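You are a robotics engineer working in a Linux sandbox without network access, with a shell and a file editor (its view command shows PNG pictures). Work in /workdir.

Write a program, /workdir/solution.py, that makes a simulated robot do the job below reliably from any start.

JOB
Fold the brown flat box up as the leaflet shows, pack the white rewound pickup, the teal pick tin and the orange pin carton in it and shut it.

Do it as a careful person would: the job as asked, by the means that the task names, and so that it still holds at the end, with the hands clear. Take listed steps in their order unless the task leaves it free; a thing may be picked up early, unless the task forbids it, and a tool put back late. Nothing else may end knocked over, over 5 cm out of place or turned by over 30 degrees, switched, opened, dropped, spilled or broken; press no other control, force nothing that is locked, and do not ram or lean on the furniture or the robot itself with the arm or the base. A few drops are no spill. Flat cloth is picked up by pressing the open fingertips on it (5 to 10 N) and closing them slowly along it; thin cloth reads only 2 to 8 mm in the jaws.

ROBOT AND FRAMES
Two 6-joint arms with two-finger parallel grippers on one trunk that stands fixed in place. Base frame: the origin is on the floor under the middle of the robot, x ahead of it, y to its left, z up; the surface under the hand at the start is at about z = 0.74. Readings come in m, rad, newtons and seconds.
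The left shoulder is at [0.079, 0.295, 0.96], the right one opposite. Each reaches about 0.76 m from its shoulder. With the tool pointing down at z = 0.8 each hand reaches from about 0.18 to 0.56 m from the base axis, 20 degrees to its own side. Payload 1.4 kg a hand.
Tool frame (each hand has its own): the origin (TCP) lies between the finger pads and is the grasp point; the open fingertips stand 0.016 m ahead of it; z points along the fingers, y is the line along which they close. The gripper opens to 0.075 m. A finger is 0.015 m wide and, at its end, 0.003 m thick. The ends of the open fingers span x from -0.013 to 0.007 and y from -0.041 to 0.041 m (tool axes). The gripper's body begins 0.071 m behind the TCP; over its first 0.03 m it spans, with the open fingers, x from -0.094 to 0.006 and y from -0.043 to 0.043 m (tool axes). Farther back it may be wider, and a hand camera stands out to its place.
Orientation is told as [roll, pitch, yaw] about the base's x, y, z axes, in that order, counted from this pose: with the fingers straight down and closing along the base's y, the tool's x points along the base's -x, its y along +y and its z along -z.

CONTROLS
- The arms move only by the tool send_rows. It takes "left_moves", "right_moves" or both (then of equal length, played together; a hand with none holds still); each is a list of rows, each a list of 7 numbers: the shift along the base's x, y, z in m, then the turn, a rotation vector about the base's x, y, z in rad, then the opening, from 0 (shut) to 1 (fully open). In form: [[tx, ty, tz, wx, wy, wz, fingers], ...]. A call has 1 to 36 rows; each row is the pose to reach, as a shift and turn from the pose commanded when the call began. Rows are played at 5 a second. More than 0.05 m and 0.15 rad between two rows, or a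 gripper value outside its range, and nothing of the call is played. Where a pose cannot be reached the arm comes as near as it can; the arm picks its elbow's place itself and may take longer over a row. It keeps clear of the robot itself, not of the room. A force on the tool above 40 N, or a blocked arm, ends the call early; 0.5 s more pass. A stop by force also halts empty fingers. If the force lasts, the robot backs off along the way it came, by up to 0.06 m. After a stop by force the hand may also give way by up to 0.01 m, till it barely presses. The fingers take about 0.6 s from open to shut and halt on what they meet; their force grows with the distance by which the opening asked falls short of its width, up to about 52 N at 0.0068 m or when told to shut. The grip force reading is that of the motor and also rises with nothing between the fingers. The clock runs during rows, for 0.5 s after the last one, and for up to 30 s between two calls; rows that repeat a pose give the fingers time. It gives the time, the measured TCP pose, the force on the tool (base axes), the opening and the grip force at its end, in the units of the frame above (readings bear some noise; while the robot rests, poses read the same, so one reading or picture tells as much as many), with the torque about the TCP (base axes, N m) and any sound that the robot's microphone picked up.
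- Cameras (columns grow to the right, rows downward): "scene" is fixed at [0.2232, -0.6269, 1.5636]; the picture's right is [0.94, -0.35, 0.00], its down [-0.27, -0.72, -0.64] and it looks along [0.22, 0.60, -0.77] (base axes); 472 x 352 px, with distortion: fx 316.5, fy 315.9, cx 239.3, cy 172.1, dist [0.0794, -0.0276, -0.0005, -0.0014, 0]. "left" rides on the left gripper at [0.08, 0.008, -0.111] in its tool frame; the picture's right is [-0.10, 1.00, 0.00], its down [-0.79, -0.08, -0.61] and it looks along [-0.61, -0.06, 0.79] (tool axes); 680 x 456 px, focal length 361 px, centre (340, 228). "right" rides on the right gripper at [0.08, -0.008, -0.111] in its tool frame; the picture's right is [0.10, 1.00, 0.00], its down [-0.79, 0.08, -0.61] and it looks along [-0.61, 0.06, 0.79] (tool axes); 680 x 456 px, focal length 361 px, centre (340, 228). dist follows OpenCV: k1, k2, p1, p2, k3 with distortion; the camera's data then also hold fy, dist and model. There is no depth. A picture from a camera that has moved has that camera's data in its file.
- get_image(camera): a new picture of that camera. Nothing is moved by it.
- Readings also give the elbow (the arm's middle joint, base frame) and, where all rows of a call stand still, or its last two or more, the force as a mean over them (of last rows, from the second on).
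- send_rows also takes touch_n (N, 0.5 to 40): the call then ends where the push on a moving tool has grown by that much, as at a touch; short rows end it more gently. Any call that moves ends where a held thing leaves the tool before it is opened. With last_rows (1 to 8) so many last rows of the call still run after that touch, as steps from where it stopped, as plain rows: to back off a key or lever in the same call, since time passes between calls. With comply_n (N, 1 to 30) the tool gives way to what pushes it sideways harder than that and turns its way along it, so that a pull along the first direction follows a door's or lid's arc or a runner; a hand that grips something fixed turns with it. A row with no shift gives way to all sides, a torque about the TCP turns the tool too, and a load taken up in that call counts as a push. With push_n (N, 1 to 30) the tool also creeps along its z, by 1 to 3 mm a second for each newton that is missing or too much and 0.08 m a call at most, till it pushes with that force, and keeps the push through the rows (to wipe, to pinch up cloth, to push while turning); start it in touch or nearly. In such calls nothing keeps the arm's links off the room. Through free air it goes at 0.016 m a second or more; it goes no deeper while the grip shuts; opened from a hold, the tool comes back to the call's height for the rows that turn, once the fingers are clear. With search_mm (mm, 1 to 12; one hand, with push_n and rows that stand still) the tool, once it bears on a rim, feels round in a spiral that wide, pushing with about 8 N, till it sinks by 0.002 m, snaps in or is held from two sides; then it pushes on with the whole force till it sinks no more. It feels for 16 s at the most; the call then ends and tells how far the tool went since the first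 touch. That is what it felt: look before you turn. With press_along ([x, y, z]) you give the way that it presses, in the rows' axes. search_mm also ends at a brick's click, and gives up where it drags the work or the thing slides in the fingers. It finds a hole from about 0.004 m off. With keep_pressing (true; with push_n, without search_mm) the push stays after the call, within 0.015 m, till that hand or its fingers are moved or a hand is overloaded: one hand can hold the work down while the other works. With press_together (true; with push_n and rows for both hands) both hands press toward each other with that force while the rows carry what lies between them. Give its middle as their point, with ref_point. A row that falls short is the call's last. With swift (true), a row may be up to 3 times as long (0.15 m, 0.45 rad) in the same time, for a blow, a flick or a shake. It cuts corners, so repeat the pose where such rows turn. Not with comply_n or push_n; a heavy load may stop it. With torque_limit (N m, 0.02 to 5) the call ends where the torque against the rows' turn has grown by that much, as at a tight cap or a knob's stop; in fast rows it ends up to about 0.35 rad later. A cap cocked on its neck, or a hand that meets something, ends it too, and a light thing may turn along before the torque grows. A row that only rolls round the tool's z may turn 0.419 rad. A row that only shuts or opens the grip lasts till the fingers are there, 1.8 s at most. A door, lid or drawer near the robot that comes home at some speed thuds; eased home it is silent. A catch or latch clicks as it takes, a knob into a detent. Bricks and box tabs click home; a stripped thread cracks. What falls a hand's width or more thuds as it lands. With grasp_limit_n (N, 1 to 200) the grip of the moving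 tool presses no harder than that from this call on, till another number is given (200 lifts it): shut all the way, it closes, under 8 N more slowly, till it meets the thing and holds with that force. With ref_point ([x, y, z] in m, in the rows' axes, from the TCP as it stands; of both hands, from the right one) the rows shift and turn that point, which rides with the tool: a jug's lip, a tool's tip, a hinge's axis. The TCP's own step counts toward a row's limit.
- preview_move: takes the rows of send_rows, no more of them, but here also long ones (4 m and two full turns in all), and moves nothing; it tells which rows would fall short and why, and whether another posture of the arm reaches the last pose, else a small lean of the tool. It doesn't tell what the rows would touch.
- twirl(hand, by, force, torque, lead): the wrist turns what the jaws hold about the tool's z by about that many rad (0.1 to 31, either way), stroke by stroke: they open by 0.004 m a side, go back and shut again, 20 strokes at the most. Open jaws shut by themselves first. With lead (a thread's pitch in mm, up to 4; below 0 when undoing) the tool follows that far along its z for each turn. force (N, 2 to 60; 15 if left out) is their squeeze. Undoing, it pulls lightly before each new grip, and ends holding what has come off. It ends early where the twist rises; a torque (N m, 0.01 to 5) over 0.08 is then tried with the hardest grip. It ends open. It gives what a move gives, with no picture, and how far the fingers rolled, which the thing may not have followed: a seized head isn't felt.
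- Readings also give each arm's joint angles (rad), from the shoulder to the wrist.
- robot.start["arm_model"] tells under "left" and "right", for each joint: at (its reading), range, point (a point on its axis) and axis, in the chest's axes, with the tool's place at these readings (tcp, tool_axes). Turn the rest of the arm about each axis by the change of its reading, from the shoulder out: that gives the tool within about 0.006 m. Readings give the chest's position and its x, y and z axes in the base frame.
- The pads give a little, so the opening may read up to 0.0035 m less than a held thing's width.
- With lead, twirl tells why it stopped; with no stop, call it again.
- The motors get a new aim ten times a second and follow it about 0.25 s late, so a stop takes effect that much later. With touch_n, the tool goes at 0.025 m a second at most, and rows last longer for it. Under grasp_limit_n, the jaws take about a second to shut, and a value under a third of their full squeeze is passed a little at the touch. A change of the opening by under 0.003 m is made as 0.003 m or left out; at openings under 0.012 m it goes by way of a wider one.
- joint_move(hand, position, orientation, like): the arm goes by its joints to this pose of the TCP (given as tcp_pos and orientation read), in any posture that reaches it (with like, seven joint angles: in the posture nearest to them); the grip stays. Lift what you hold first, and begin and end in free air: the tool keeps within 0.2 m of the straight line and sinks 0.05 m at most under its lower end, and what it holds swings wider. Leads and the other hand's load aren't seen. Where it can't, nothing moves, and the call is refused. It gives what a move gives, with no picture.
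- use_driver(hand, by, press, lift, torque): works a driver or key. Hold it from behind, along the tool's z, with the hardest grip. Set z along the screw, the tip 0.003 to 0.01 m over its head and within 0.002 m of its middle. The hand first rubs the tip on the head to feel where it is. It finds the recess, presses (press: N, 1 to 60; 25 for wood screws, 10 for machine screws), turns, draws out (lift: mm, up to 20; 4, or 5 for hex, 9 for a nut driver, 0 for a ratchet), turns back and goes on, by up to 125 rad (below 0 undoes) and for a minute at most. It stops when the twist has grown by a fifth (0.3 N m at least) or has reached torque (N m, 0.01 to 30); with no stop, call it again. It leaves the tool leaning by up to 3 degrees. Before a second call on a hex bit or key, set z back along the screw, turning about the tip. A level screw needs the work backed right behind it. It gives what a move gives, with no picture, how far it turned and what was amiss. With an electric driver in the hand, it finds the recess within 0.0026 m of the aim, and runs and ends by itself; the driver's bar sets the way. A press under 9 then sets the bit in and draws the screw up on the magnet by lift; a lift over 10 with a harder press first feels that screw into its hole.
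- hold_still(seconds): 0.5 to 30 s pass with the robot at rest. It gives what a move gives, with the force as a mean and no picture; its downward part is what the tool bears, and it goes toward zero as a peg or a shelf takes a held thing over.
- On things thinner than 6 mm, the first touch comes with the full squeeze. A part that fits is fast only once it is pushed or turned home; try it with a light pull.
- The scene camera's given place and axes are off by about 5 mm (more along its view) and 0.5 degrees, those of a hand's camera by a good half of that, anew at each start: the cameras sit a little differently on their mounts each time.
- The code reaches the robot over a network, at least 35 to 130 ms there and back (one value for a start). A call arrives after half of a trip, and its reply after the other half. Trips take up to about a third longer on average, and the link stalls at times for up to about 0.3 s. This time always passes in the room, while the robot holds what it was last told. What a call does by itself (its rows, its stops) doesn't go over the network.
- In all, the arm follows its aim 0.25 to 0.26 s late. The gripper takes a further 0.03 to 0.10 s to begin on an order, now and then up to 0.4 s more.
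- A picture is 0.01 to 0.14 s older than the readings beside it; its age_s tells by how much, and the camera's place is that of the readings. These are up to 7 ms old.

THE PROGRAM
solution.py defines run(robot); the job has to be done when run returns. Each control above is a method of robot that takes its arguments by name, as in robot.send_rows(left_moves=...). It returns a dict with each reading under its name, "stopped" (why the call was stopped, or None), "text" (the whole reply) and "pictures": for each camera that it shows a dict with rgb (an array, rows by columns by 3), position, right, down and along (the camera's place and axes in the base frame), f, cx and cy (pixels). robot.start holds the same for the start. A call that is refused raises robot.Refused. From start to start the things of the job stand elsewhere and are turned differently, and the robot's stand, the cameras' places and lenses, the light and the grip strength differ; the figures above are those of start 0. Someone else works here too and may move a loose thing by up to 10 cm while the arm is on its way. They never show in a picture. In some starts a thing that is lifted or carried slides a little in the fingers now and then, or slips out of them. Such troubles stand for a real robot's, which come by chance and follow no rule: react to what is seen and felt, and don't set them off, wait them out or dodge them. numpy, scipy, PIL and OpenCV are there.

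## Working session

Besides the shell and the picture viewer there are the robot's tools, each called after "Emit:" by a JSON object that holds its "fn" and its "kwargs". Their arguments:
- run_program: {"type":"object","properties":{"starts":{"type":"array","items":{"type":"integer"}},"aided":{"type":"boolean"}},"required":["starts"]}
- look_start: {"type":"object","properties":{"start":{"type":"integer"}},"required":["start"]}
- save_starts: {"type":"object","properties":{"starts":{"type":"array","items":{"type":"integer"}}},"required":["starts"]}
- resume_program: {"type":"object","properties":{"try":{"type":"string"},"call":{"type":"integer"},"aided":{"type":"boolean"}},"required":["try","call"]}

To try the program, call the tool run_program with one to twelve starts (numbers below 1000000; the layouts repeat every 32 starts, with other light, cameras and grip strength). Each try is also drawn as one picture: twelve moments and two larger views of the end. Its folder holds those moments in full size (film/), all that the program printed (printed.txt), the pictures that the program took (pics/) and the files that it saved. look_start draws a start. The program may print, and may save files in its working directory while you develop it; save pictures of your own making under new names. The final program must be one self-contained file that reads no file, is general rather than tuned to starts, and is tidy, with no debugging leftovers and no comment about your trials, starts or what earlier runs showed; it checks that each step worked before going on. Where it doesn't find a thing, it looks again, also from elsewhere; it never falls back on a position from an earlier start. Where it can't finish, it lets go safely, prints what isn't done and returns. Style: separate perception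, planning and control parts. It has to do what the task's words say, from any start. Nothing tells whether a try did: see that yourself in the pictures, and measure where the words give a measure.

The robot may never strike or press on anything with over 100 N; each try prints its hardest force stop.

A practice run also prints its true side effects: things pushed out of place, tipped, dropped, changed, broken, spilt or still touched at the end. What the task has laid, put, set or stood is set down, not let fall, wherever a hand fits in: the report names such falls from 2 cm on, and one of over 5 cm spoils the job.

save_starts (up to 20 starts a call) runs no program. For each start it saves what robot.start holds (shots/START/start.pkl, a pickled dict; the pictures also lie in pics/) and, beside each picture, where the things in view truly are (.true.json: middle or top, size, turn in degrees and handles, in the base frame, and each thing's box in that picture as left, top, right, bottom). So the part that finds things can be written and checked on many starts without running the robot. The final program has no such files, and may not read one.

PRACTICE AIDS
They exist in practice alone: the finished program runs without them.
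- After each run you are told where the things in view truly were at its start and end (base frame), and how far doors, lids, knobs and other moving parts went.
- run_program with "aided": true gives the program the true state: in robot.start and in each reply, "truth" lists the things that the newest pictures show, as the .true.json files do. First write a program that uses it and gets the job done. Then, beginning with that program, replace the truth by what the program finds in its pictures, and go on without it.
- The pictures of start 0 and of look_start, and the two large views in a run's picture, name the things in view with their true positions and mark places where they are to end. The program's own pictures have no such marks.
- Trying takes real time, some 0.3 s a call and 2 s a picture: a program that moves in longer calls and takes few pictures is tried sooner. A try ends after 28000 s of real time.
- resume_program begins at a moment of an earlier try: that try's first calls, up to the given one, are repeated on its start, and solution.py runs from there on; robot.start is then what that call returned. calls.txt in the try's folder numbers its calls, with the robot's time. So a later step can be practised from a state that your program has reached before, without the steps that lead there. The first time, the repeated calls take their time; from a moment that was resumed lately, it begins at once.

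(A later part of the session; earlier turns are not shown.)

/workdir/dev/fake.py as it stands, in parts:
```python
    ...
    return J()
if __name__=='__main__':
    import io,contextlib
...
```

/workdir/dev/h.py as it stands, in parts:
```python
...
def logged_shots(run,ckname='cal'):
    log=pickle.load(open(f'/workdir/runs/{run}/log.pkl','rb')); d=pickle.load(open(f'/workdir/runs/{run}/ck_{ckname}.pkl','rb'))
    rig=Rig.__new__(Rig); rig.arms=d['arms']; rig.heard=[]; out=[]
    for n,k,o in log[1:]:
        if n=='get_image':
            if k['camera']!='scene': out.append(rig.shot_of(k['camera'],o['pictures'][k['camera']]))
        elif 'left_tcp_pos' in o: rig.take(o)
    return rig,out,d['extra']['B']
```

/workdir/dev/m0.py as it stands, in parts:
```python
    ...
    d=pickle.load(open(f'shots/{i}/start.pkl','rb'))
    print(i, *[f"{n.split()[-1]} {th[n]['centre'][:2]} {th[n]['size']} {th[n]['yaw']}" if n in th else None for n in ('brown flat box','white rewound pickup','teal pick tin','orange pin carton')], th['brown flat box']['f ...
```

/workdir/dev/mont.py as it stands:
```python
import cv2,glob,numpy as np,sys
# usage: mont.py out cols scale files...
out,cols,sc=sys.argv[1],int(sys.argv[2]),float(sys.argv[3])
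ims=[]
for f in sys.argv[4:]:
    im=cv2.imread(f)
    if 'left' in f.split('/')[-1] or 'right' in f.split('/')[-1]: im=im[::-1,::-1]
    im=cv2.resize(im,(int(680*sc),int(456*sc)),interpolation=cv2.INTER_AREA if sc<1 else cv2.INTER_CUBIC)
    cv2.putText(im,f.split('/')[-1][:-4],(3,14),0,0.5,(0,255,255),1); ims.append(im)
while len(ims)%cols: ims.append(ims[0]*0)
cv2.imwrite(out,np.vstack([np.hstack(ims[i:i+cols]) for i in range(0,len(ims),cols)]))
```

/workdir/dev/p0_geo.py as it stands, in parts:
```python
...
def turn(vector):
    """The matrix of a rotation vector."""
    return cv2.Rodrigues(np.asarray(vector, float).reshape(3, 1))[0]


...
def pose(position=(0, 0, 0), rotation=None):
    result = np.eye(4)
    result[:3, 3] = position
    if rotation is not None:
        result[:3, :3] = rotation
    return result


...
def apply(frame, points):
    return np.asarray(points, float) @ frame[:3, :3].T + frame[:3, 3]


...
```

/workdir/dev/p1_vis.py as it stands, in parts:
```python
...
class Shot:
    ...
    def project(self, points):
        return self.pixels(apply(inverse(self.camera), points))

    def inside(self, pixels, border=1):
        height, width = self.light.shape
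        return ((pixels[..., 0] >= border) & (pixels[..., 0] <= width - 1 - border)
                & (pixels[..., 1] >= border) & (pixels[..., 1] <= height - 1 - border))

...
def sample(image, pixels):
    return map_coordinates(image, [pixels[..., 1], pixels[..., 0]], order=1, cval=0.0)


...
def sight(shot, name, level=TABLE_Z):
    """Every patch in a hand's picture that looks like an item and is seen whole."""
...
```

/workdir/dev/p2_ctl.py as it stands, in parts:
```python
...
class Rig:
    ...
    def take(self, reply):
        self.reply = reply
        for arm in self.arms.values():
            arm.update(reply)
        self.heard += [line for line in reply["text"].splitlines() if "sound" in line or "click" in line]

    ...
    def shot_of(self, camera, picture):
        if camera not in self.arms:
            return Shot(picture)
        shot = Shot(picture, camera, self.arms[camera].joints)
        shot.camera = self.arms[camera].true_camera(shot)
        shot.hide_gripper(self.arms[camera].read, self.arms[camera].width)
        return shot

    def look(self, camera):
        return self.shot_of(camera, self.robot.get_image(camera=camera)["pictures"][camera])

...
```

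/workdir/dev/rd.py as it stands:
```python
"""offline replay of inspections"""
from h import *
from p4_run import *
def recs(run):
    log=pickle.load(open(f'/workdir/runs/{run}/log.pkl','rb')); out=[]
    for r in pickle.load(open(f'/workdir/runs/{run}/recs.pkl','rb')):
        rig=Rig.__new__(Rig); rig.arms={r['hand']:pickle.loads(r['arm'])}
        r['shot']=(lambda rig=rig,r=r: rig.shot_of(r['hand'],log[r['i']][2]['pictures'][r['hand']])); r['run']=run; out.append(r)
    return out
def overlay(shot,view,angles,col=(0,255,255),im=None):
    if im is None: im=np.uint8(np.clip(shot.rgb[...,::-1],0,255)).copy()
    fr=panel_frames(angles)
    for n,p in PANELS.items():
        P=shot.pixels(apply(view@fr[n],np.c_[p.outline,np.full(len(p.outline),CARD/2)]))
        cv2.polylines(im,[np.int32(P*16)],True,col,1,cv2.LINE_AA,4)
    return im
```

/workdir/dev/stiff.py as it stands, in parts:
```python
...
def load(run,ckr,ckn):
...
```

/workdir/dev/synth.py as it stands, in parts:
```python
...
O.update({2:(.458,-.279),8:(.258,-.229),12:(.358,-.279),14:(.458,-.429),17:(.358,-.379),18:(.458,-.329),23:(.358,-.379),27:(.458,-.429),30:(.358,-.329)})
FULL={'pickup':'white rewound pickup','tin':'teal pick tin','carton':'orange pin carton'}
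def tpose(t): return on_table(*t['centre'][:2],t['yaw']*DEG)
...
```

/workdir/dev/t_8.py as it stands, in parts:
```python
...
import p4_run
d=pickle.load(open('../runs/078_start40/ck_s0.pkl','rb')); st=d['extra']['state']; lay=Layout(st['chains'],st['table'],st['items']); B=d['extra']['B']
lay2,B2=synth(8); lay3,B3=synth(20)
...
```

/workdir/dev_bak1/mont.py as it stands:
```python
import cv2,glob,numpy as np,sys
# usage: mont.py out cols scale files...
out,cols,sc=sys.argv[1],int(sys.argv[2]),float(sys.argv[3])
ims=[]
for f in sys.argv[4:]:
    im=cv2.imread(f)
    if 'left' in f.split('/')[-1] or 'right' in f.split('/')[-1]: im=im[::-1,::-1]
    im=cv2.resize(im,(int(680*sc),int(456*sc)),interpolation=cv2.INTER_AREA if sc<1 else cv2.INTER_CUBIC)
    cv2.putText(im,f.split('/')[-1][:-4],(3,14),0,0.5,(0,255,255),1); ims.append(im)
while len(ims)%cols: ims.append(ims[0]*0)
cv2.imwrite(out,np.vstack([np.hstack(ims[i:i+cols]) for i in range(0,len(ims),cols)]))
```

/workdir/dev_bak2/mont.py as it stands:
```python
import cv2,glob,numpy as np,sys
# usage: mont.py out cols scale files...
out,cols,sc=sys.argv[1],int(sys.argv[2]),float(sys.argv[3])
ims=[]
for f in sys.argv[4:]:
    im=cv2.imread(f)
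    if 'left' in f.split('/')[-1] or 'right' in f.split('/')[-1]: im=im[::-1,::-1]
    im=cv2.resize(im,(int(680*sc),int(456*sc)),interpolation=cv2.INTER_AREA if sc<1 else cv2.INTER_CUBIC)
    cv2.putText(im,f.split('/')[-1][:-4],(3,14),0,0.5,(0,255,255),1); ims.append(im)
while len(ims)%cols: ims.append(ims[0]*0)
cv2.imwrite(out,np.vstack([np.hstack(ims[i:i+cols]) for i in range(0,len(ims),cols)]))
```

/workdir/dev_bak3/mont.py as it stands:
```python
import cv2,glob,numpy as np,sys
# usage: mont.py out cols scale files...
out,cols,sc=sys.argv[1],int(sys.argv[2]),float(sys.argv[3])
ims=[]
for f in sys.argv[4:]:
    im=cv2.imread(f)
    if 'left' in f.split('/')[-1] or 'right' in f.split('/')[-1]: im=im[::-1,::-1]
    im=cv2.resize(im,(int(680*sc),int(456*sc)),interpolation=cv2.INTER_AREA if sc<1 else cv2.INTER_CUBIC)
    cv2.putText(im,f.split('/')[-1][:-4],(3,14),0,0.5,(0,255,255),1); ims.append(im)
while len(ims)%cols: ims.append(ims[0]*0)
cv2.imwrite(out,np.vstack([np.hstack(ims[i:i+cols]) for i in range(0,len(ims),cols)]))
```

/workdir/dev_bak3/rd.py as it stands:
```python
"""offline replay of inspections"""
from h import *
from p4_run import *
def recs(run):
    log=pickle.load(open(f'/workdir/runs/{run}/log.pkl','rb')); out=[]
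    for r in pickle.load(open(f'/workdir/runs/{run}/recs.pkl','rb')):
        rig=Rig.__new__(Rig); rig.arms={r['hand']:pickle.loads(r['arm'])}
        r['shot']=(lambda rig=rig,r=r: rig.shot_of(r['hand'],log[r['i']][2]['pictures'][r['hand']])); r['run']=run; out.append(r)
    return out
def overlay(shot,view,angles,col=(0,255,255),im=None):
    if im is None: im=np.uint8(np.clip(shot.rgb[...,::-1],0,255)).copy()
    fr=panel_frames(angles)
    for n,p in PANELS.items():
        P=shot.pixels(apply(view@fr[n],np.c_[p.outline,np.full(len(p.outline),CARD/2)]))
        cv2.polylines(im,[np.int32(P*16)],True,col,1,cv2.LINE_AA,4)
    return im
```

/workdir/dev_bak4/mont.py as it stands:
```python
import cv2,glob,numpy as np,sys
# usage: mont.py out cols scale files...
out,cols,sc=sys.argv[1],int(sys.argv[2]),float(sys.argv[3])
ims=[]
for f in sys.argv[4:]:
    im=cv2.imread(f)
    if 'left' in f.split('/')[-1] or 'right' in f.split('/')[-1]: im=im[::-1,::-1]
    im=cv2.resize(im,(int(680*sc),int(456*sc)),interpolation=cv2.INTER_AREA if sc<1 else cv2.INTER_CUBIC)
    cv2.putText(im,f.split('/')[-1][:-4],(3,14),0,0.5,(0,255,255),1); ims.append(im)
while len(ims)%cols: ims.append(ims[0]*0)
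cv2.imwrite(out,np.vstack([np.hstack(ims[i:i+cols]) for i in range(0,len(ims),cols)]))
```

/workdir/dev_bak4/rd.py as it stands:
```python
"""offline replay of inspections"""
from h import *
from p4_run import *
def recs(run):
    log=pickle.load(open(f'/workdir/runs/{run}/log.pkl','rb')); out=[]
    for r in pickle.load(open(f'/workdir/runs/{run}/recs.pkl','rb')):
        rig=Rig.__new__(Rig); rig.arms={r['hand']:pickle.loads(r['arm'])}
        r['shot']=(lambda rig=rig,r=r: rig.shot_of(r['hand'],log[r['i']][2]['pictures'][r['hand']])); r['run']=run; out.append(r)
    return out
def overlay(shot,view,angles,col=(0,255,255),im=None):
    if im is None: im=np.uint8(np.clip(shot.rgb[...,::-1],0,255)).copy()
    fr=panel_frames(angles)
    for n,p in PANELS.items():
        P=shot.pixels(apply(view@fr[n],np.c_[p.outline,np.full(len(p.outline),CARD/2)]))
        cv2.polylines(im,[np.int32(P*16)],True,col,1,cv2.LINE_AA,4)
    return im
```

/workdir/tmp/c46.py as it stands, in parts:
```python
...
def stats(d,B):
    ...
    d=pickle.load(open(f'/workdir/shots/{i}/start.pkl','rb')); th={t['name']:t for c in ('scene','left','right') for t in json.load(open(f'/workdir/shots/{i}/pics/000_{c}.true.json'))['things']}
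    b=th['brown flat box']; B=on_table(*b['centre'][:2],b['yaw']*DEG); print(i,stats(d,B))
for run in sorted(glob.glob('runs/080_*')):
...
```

```bash
cd /workdir; ls runs/081_start44/pics/*.png | tail -5; ls runs/081_start48/pics/*.png | tail -10 | tr '\n' ' '; python3 dev/mont.py tmp/m.png 4 0.6 $(ls runs/081_start44/pics/*.png | tail -2) runs/081_start48/pics/000_scene.png $(ls runs/081_start48/pics/*right.png | head -7 | tail -5) $(ls runs/081_start48/pics/*.png | tail -9 | head -8); grep -h "peak.*w=" runs/081*/log.txt | grep -E "[lr]w=1[5-9]" | sed -E 's/.*\|/|/' | tr '\n' ' '
```

```text
runs/081_start44/pics/300_right.png
runs/081_start44/pics/304_right.png
runs/081_start44/pics/312_right.png
runs/081_start44/pics/316_right.png
runs/081_start44/pics/323_right.png
runs/081_start48/pics/256_right.png runs/081_start48/pics/260_right.png runs/081_start48/pics/263_left.png runs/081_start48/pics/266_right.png runs/081_start48/pics/269_right.png runs/081_start48/pics/272_right.png runs/081_start48/pics/275_right.png runs/081_start48/pics/278_left.png runs/081_start48/pics/281_right.png runs/081_start48/pics/284_right.png |l tip[-66.6, 160.6, 3.3] P[2.5, 0.4, -11.0] w0 |r tip[64.0, 158.8, -0.6] P[-1.4, -0.1, -10.7] w0 |l tip[-66.0, 160.1, 3.1] P[1.7, -0.6, -9.7] w0 |r tip[66.1, 157.3, -0.5] P[-1.2, -1.7, -9.0] w0 |l tip[-68.6, 160.7, 2.4] P[1.6, -0.5, -9.7] w0 |r tip[64.6, 161.1, 0.9] P[-1.3, 0.6, -11.1] w0 |l tip[-65.8, 160.3, 2.0] P[1.2, -0.1, -9.5] w0 |r tip[65.8, 160.8, 1.8] P[-1.2, -1.5, -8.1] w0 |l tip[-66.7, 160.5, 4.2] P[2.1, -0.2, -10.2] w0 |r tip[67.9, 160.6, 0.1] P[-2.2, -0.2, -10.1] w0 |l tip[-64.9, 161.7, -0.7] P[1.2, -0.7, -9.7] w0 |r tip[66.6, 161.9, 2.5] P[-1.0, -1.0, -8.5] w0 |l tip[-66.1, 159.8, 3.4] P[1.4, -0.4, -9.5] w0 |l tip[-67.8, 157.1, -3.8] P[1.8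, -0.4, -10.3] w0 |r tip[67.9, 161.3, 2.2] P[-2.0, -0.3, -10.1] w0 |l tip[-69.3, 160.0, 0.3] P[1.1, -1.3, -6.7] w0 |r tip[66.9, 162.0, 0.5] P[-1.8, -1.1, -9.3] w0 |l tip[-66.6, 160.7, 2.3] P[1.9, -0.1, -10.4] w0 |r tip[67.8, 160.7, 0.1] P[-2.4, 0.9, -11.7] w0 
```

View /workdir/tmp/m.png

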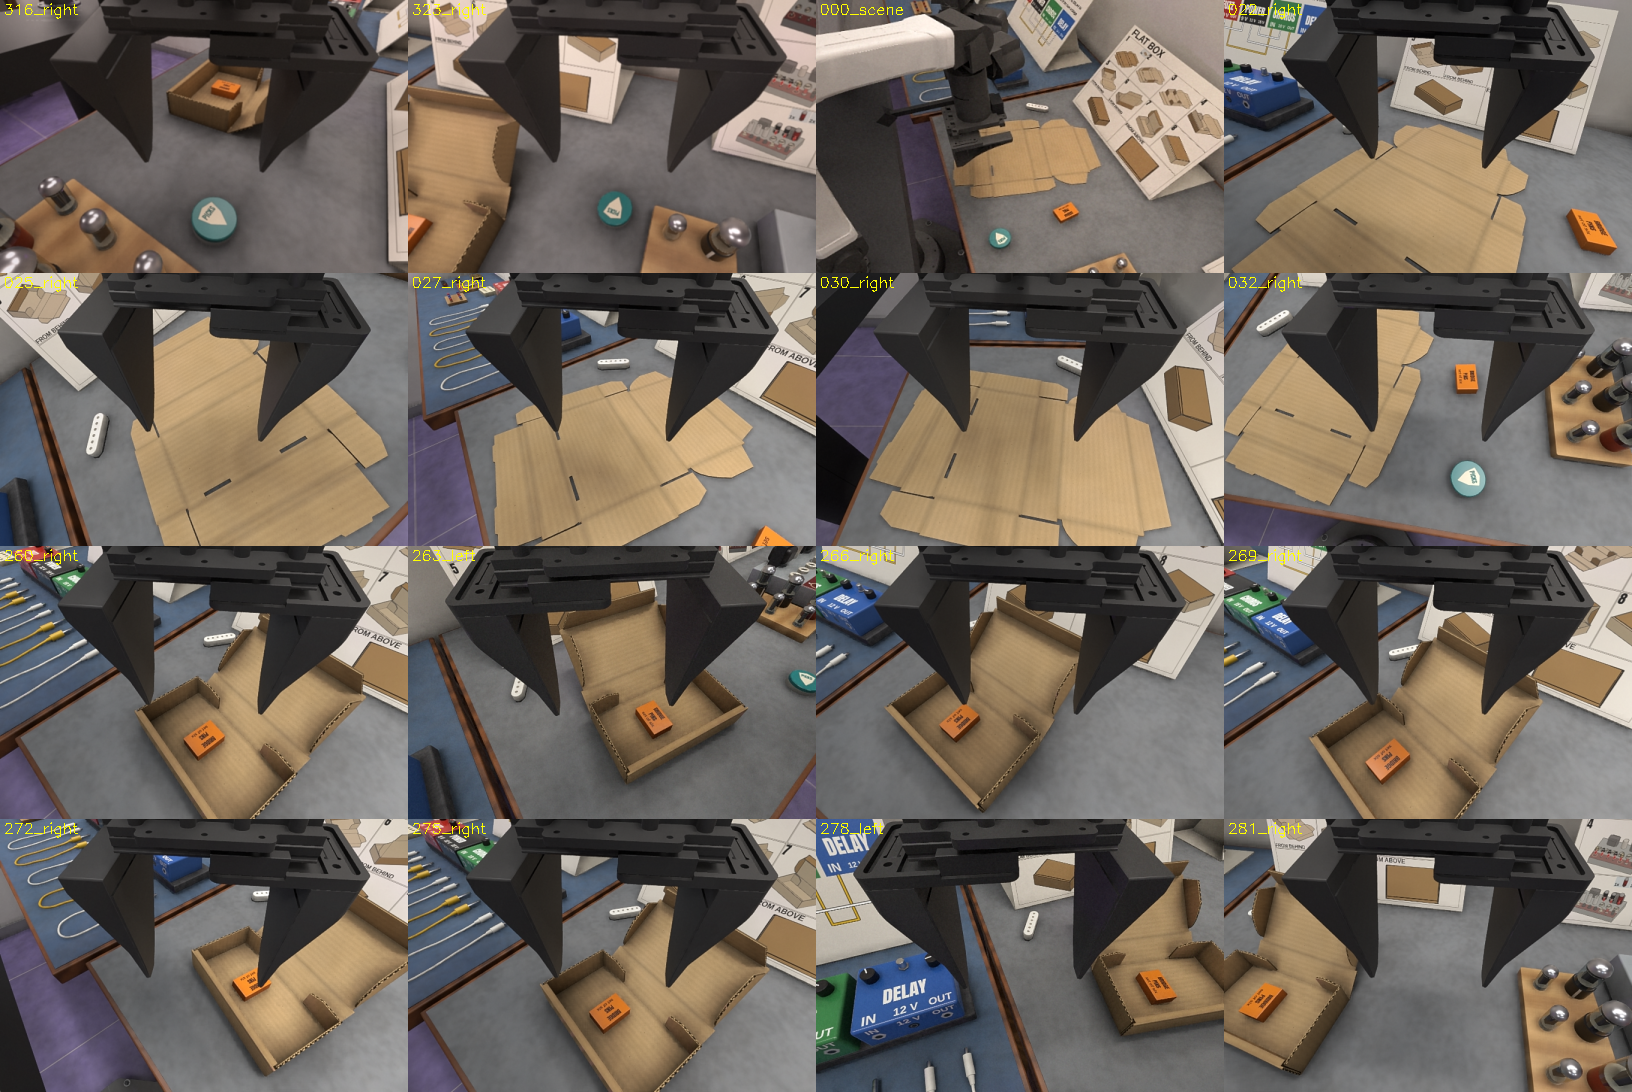

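```bash
cd /workdir; cat > dev/t_items.py <<'EOF'
"""detection rate of items in logged hand pictures"""
from rd import *
import glob
FULL={'pickup':'white rewound pickup','tin':'teal pick tin','carton':'orange pin carton'}
CACHE='/workdir/tmp/itemshots.pkl'
def gather(runs):
    out=[]
    for run in runs:
        log=pickle.load(open(run+'/log.pkl','rb')); d=pickle.load(open(run+'/ck_s0.pkl','rb')); rig=Rig.__new__(Rig); rig.arms=d['arms']; rig.heard=[]
        for i,(n,k,o) in enumerate(log[1:],1):
            if n=='get_image' and k['camera']!='scene':
                h=k['camera']; tr={t['name']:t for t in o.get('truth') or []}
                out.append(dict(run=run[-11:],i=i,hand=h,arm=pickle.dumps(rig.arms[h]),pic=o['pictures'][h],truth={n:tr[f] for n,f in FULL.items() if f in tr},box=tr.get('brown flat box')))
            elif 'left_tcp_pos' in o: rig.take(o)
    return out
def shot(r):
    rig=Rig.__new__(Rig); rig.arms={r['hand']:pickle.loads(r['arm'])}; return rig.shot_of(r['hand'],r['pic'])
if __name__=='__main__':
    part,parts=int(sys.argv[1]),int(sys.argv[2]); stats=Counter(); crops=[]; errs={n:[] for n in FULL}
    for run in sorted(glob.glob('/workdir/runs/08[01]_*')+glob.glob('/workdir/runs/08[2-9]_*/ck_s0.pkl')*0)[part::parts]:
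        if run.endswith('080_start46'): continue
        for r in gather([run]):
            s=shot(r)
            for n in FULL:
                t=r['truth'].get(n); inbox=t is not None and t['foot_top_z'][0]>.742
                found=sight(s,n,TABLE_Z+CARD*inbox)
                false=[g for g in found if (t is None or np.linalg.norm(g.pose[:2,3]-t['centre'][:2])>.025) and g.pose[0,3]<.8 and abs(g.pose[1,3])<.5]
                if false: stats[n,'false']+=1; print('false',r['run'],r['i'],n,(false[0].pose[:2,3]*1000).round(),t and t['centre'])
                if t is None: continue
                P=pose((*t['centre'][:2],TABLE_Z+CARD*inbox),turn(t['yaw']*DEG*Z)); px=s.project(apply(P,ITEMS[n].coloured*[1.25,1.25,1]))
                if not s.inside(px,12).all() or sample(s.hidden,px).any() or np.linalg.norm(P[:3,3]-s.camera[:3,3])>.36 or (inbox and r['i']>len(r['run'])*0+1e9): continue
                good=[g for g in found if g not in false]; stats[n,inbox,bool(good)]+=1
                if not good:
                    c=np.int32(px.mean(0)); im=cv2.copyMakeBorder(np.uint8(s.rgb[...,::-1]),70,70,70,70,0)[c[1]:c[1]+140,c[0]:c[0]+140].copy()
                    cv2.putText(im,f"{r['run'][2:3]}{r['run'][-2:]} {r['i']} {n[0]}",(2,12),0,.45,(0,255,255)); crops.append(im)
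    print(sorted(stats.items(),key=str)); pickle.dump(crops,open(f'/workdir/tmp/crops{part}.pkl','wb'))
EOF
cat > tmp/crops.py <<'EOF'
import pickle,cv2,numpy as np
c=sum([pickle.load(open(f'/workdir/tmp/crops{i}.pkl','rb')) for i in (0,1)],[])[:84]; print(len(c))
while len(c)%12: c.append(c[0]*0)
cv2.imwrite('/workdir/tmp/m.png',np.vstack([np.hstack(c[i:i+12]) for i in range(0,len(c),12)]))
EOF
cd dev; OMP_NUM_THREADS=1 python3 t_items.py 0 2 > ../tmp/i0.txt & OMP_NUM_THREADS=1 python3 t_items.py 1 2 > ../tmp/i1.txt; wait; cat ../tmp/i0.txt ../tmp/i1.txt | cut -c1-420 | tail -30; python3 ../tmp/crops.py
```

```text
false 081_start49 3 tin [ 481. -272.] [0.484, -0.243, 0.748]
false 081_start49 5 carton [ 412. -220.] [0.412, -0.194, 0.748]
false 081_start49 7 tin [ 481. -271.] [0.484, -0.243, 0.748]
false 081_start49 9 tin [ 482. -272.] [0.484, -0.243, 0.748]
false 081_start49 11 tin [ 479. -272.] [0.484, -0.243, 0.748]
false 081_start49 11 carton [ 409. -220.] [0.412, -0.194, 0.748]
false 081_start49 13 pickup [313. 214.] [0.29, 0.227, 0.749]
false 081_start49 13 tin [ 481. -271.] [0.484, -0.243, 0.748]
false 081_start49 16 pickup [313. 213.] [0.29, 0.227, 0.749]
false 081_start49 16 tin [ 480. -271.] [0.484, -0.243, 0.748]
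false 081_start49 18 tin [ 481. -271.] [0.484, -0.243, 0.748]
false 081_start49 202 carton [ 412. -222.] [0.412, -0.194, 0.748]
false 081_start49 214 carton [401.   3.] [0.389, 0.026, 0.751]
false 081_start49 218 tin [ 479. -274.] [0.484, -0.243, 0.748]
false 081_start49 218 carton [399.  -4.] [0.389, 0.026, 0.751]
false 081_start49 230 pickup [313. 213.] [0.29, 0.227, 0.749]
false 081_start49 230 carton [401.   3.] [0.389, 0.026, 0.751]
false 081_start49 234 pickup [315. 214.] [0.29, 0.227, 0.749]
false 081_start49 257 tin [408. -53.] [0.397, -0.028, 0.751]
false 081_start49 257 carton [403.   0.] [0.389, 0.026, 0.751]
false 081_start49 270 tin [409. -54.] [0.397, -0.028, 0.751]
false 081_start49 270 carton [404.  -0.] [0.389, 0.026, 0.751]
false 081_start49 283 tin [408. -53.] [0.397, -0.028, 0.751]
false 081_start49 283 carton [403.   1.] [0.389, 0.026, 0.751]
[(('carton', 'false'), 9), (('carton', False, True), 17), (('carton', True, False), 9), (('carton', True, True), 14), (('pickup', 'false'), 4), (('pickup', False, False), 2), (('pickup', False, True), 12), (('pickup', True, False), 6), (('pickup', True, True), 12), (('tin', 'false'), 11), (('tin', False, False), 1), (('tin', False, True), 14), (('tin', True, False), 5), (('tin', True, True), 7)]
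false 081_start48 18 pickup [606. 480.] [0.575, 0.123, 0.749]
[(('carton', False, True), 9), (('carton', True, False), 5), (('carton', True, True), 16), (('pickup', 'false'), 1), (('pickup', False, True), 12), (('pickup', True, False), 5), (('pickup', True, True), 10), (('tin', False, False), 5), (('tin', False, True), 14), (('tin', True, False), 1), (('tin', True, True), 5)]
39
```

View /workdir/tmp/m.png

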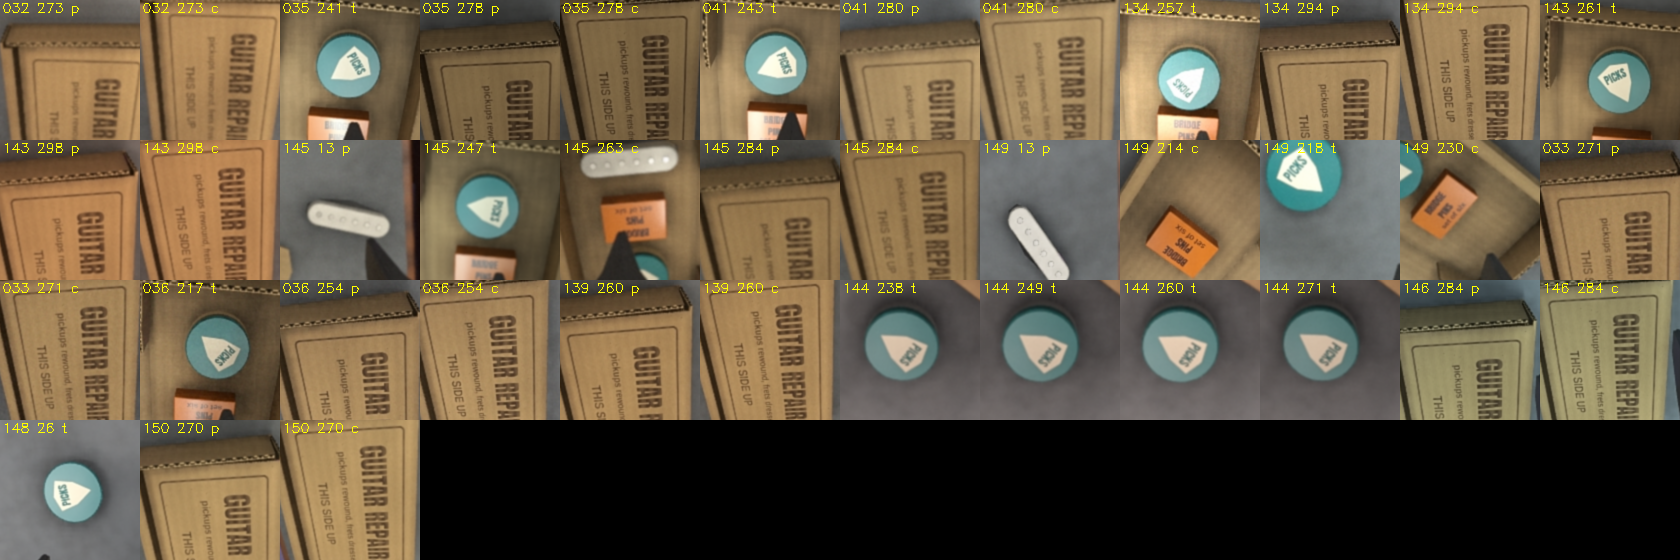

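```bash
cd /workdir; ls; ls dev; wc -l dev/p*.py
```

```text
dev
dev_bak1
dev_bak2
dev_bak3
dev_bak4
pics
runs
shots
solution.py
start0
tmp
__pycache__
ba.py
base.py
build.py
cal1.py
clear.py
col.py
fake.py
flat.py
g1.py
h.py
k1.py
lg.py
m0.py
m1.py
m2.py
mont.py
p0_geo.py
p1_vis.py
p2_ctl.py
p3_job.py
p4_run.py
plot.py
r1.py
rd.py
stiff.py
synth.py
t_8.py
t_find.py
t_items.py
t_k.py
t_near.py
t_read.py
t_survey.py
t_turn.py
top.py
trace.py
zoom.py
   269 dev/p0_geo.py
   447 dev/p1_vis.py
   296 dev/p2_ctl.py
   654 dev/p3_job.py
   687 dev/p4_run.py
    16 dev/plot.py
  2369 total
```

```bash
cd /workdir; cat dev/p0_geo.py
```

```text
"""Folds a flat mailer box, packs three small things in it and shuts it."""
import re
from collections import Counter
from functools import lru_cache
from itertools import product

import cv2
import numpy as np
from scipy.ndimage import distance_transform_edt, gaussian_filter1d, map_coordinates
from scipy.optimize import least_squares
from scipy.spatial import cKDTree
from scipy.spatial.transform import Rotation

# ============================================================================
# Geometry: poses, the box, the hand and the arm
# ============================================================================

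MM = 0.001
DEG = np.pi / 180
TABLE_Z = 0.74
CARD = 3 * MM
X, Y, Z = np.eye(3)
TOOL_DOWN = np.diag([-1.0, 1.0, -1.0])
HANDS = ("left", "right")


def turn(vector):
    """The matrix of a rotation vector."""
    return cv2.Rodrigues(np.asarray(vector, float).reshape(3, 1))[0]


def turn_vector(matrix):
    return Rotation.from_matrix(matrix).as_rotvec()


def pose(position=(0, 0, 0), rotation=None):
    result = np.eye(4)
    result[:3, 3] = position
    if rotation is not None:
        result[:3, :3] = rotation
    return result


def inverse(frame):
    return pose(-frame[:3, :3].T @ frame[:3, 3], frame[:3, :3].T)


def apply(frame, points):
    return np.asarray(points, float) @ frame[:3, :3].T + frame[:3, 3]


def about(point, vector):
    """The motion that turns by a rotation vector about a point."""
    rotation = turn(vector)
    return pose(np.asarray(point) - rotation @ point, rotation)


def blend(first, second, share):
    swing = turn_vector(second[:3, :3] @ first[:3, :3].T)
    return pose(first[:3, 3] + share * (second[:3, 3] - first[:3, 3]), turn(share * swing) @ first[:3, :3])


def on_table(x, y, yaw):
    return pose((x, y, TABLE_Z), turn(yaw * Z))


def yaw_of(frame):
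    return np.arctan2(frame[1, 0], frame[0, 0])


def wrap(angle, period=2 * np.pi):
    return (angle + period / 2) % period - period / 2


def unit(vector):
    return vector / np.linalg.norm(vector, axis=-1, keepdims=True)


def dot(first, second):
    return np.sum(first * second, -1)


class Panel:
    """One stiff piece of the blank, in the flat blank's frame (mm).

    The frame lies on the table under the middle of the box's floor: x runs to
    the right along the long walls and y toward the lid.
    """

    def __init__(self, parent, hinge, axis, outline, creases):
        self.parent = parent
        self.hinge = np.array([*hinge, 1.5]) * MM
        self.axis = np.array(axis, float)
        self.outline = np.array(outline, float) * MM
        self.creases = creases


def make_panels():
    def both_halves(half):
        return half + [(-x, y) for x, y in half[::-1]]

    panels = {
        "floor": Panel(None, (0, 0), X, both_halves([(96.5, -56.6), (96.5, 56.6)]), (0, 1, 2, 3)),
        "front": Panel("floor", (0, -56.6), -X, both_halves([(98, -99.7), (98, -56.6)]), (1, 3)),
        "top": Panel("front", (0, -99.7), -X, both_halves([(94, -106.5), (94.3, -99.7)]), (1, 3)),
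        "inner": Panel("top", (0, -106.5), -X, both_halves(
            [(36, -147.7), (38, -150.7), (69, -150.7), (71, -147.7), (91, -147.7), (94, -106.5)]), (5,)),
        "back": Panel("floor", (0, 56.6), X, both_halves([(96.5, 56.6), (96.5, 99.8)]), (1, 3)),
        "lid": Panel("back", (0, 99.8), X, both_halves([(92, 99.8), (92, 202.6)]), (0, 1, 2, 3)),
        "flap": Panel("lid", (0, 202.6), X, both_halves([(88, 202.6), (76, 238.2)]), (3,)),
    }
    for name, s in (("right", 1), ("left", -1)):
        def sided(outline, s=s):
            return [(s * x, y) for x, y in outline]

        panels[name + " side"] = Panel("floor", (s * 96.5, 0), -s * Y, sided(
            [(96.5, -53), (139.9, -53), (139.9, 53), (96.5, 53)]), (0, 2, 3))
        panels[name + " front ear"] = Panel(name + " side", (0, -53), -X, sided(
            [(100, -53), (100, -109.1), (128.1, -109.1), (138, -89.4), (138, -53)]), (4,))
        panels[name + " back ear"] = Panel(name + " side", (0, 53), X, sided(
            [(99.6, 53), (99.6, 104.1), (128.1, 104.1), (138, 84.1), (138, 53)]), (4,))
        panels[name + " wing"] = Panel("lid", (s * 92, 0), -s * Y, sided(
            [(92, 107.9), (100.5, 109.6), (109.7, 116.1), (119.1, 129.2), (127.5, 145.4), (127.5, 183.1),
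             (92, 196.8)]), (6,))
    return panels


PANELS = make_panels()
SLOTS = [np.array([(s * 35, -52.5), (s * 72, -52.5), (s * 72, -47.1), (s * 35, -47.1)]) * MM for s in (1, -1)]


def panel_frames(angles):
    """For each panel, the motion from its place in the flat blank to its folded place."""
    frames = {}
    for name, panel in PANELS.items():
        fold = about(panel.hinge, panel.axis * angles.get(name, 0.0))
        frames[name] = frames[panel.parent] @ fold if panel.parent else fold
    return frames


class Item:
    """A thing to pack, as a prism (mm): its outline, and the heights between which it shows its colour."""

    def __init__(self, length, width, rounding, coloured):
        angles = np.arange(0.5, 24) * np.pi / 12
        rim = np.c_[np.cos(angles), np.sin(angles)]
        self.length, self.width, self.rounding = length, width, rounding
        self.outline = (np.sign(rim) * [length / 2 - rounding, width / 2 - rounding] + rounding * rim) * MM
        self.coloured = np.concatenate([np.c_[self.outline, np.full(24, height * MM)] for height in coloured])

    def surface(self):
        points = block((-self.length / 2, -self.width / 2, 0), (self.length / 2, self.width / 2, 17), 4)
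        return points[self.distance(points) < 0.5 * MM]

    def distance(self, points):
        """From its outline, for points in its own frame."""
        beyond = np.abs(points[..., :2]) - (np.array([self.length, self.width]) / 2 - self.rounding) * MM
        return np.linalg.norm(np.maximum(beyond, 0), axis=-1) + np.minimum(beyond.max(-1), 0) - self.rounding * MM


ITEMS = {"pickup": Item(70, 18, 9, (13, 16)), "tin": Item(48, 48, 24, (10, 16)), "carton": Item(50, 34, 0, (0, 17))}


def finger_edges(width=0.0):
    """Points along the long edges of both fingers, in the tool's frame."""
    z = np.arange(16.0, -50.0, -1.0)
    slanted = np.interp(z, [-50, -45, -35, -20, 0, 16], [-98, -75, -52, -36, -17, -4])
    thickness = np.interp(z, [-60, -30, -10, 0, 16], [27, 14, 7, 5, 2.5])
    return np.concatenate([np.c_[x, side * (y * MM + width / 2) / MM, z] * MM for side in (-1, 1)
                           for x in (slanted, 0 * z + 7) for y in (0 * z, thickness)])


def block(low, high, spacing):
    """Points all over the faces of a block (mm)."""
    axes = [np.linspace(a, b, max(2, int((b - a) / spacing) + 1)) for a, b in zip(low, high)]
    points = np.stack(np.meshgrid(*axes), -1).reshape(-1, 3)
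    return points[((points == low) | (points == high)).any(1)] * MM


GRIPPER_BODY = block((-94, -55, -101), (6, 55, -71), 10)
WRIST_AND_CAMERA = np.r_[block((-74, -30, -260), (-14, 30, -101), 12), block((-14, -15, -150), (80, 15, -125), 12),
                         apply(pose((0.08, 0, -0.111), turn(-0.66 * Y)), block((-21, -29, -23), (21, 29, 3), 8))]


def hand_points(width):
    """Points all over a hand, in the tool's frame."""
    half = width / MM / 2 + 27
    return np.r_[finger_edges(width)[::3], block((-98, -half, -71), (7, half, -50), 10), GRIPPER_BODY, WRIST_AND_CAMERA]


def within(outline, points):
    """Which points lie inside a convex outline."""
    hull = cv2.convexHull(np.float32(outline / MM))[:, 0] * MM
    sides, offsets = np.roll(hull, -1, 0) - hull, points[:, None, :2] - hull
    return (sides[:, 0] * offsets[..., 1] - sides[:, 1] * offsets[..., 0] >= 0).all(1)


def outer_gap(name, frame, points):
    """The least distance of the points over a panel from its outer face."""
    local = apply(inverse(frame), points)
    over = within(PANELS[name].outline, local)
    return -local[over, 2].max() if over.any() else np.inf


class Chain:
    """Forward and inverse kinematics of one arm, as its motors reckon them."""

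    JOINTS = [0, 1, 3, 4, 5, 6]
    BEAM_CORNER = (0.157, 0.832)

    def __init__(self, start, hand):
        model = start["arm_model"][hand]
        chest = np.array(start["chest position"])
        self.home = np.array(model["at"])[self.JOINTS]
        self.limits = np.array(model["range"])[self.JOINTS]
        self.points = np.array(model["point"])[self.JOINTS] + chest
        self.axes = unit(np.array(model["axis"])[self.JOINTS])
        self.tool = pose(np.array(model["tcp"]) + chest,
                         Rotation.from_matrix(np.array(model["tool_axes"]).T).as_matrix())

    def links(self, joints):
        """The tool's pose and a point and the direction of each joint's axis."""
        frame, points, axes = np.eye(4), [], []
        for point, axis, change in zip(self.points, self.axes, joints - self.home):
            points.append(apply(frame, point))
            axes.append(frame[:3, :3] @ axis)
            frame = frame @ about(point, axis * change)
        return frame @ self.tool, np.array(points), np.array(axes)

    def forward(self, joints):
        return self.links(joints)[0]

    def solve(self, goal, joints):
        """The joint angles nearest to the goal, and by how much they miss it."""
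        for _ in range(30):
            tool, points, axes = self.links(joints)
            error = np.r_[goal[:3, 3] - tool[:3, 3], 0.2 * turn_vector(goal[:3, :3] @ tool[:3, :3].T)]
            if np.abs(error).max() < 2e-5:
                break
            jacobian = np.vstack([np.cross(axes, tool[:3, 3] - points).T, 0.2 * axes.T])
            step = np.linalg.solve(jacobian.T @ jacobian + 1e-5 * np.eye(6), jacobian.T @ error)
            joints = np.clip(joints + step * min(1.0, 0.4 / np.abs(step).max()), *self.limits.T)
        return joints, np.linalg.norm(error)

    def margin(self, joints):
        return np.minimum(joints - self.limits[:, 0], self.limits[:, 1] - joints).min()

    def slack(self, tools):
        """For many poses of the tool, about how far (m) each is from the end of the reach and from the chest."""
        across, fingers, place = tools[..., :3, 0], tools[..., :3, 2], tools[..., :3, 3]
        wrist = place - 0.1663 * fingers - 0.044 * across - [*self.points[0, :2], self.points[1, 2]]
        outward = unit(wrist * [1, 1, 0])
        sideways = np.cross(Z, outward)
        link = unit(fingers - dot(fingers, sideways)[..., None] * sideways)
        span = wrist - 0.074 * link - 0.02 * outward
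        length = np.linalg.norm(span, axis=-1)
        forearm = np.arctan2(dot(span, outward), span[..., 2]) + 0.24 + np.arccos(
            np.clip((length ** 2 - 0.0061) / (0.5044 * length), -1, 1))
        pitch = wrap(np.arctan2(dot(link, outward), link[..., 2]) - forearm)
        roll = np.arccos(np.clip(dot(across, np.cross(sideways, link)), -1, 1))
        margins = [0.51 - length, 0.15 * (1.5 - np.abs(pitch)), 0.15 * (2.0 - roll)]
        camera, body = place + 0.08 * across - 0.118 * fingers, place - 0.044 * across - 0.078 * fingers
        for point, from_beam, from_shoulder in ((camera, 0.043, 0.1), (body, 0.065, 0.125)):
            beyond = point[..., ::2] - self.BEAM_CORNER
            margins += [np.linalg.norm(np.maximum(beyond, 0), axis=-1) + np.minimum(beyond.max(-1), 0) - from_beam,
                        np.linalg.norm(point[..., :2] - self.points[0, :2], axis=-1) - from_shoulder]
        return np.min(margins + [camera[..., 0] - 0.13], 0)
```

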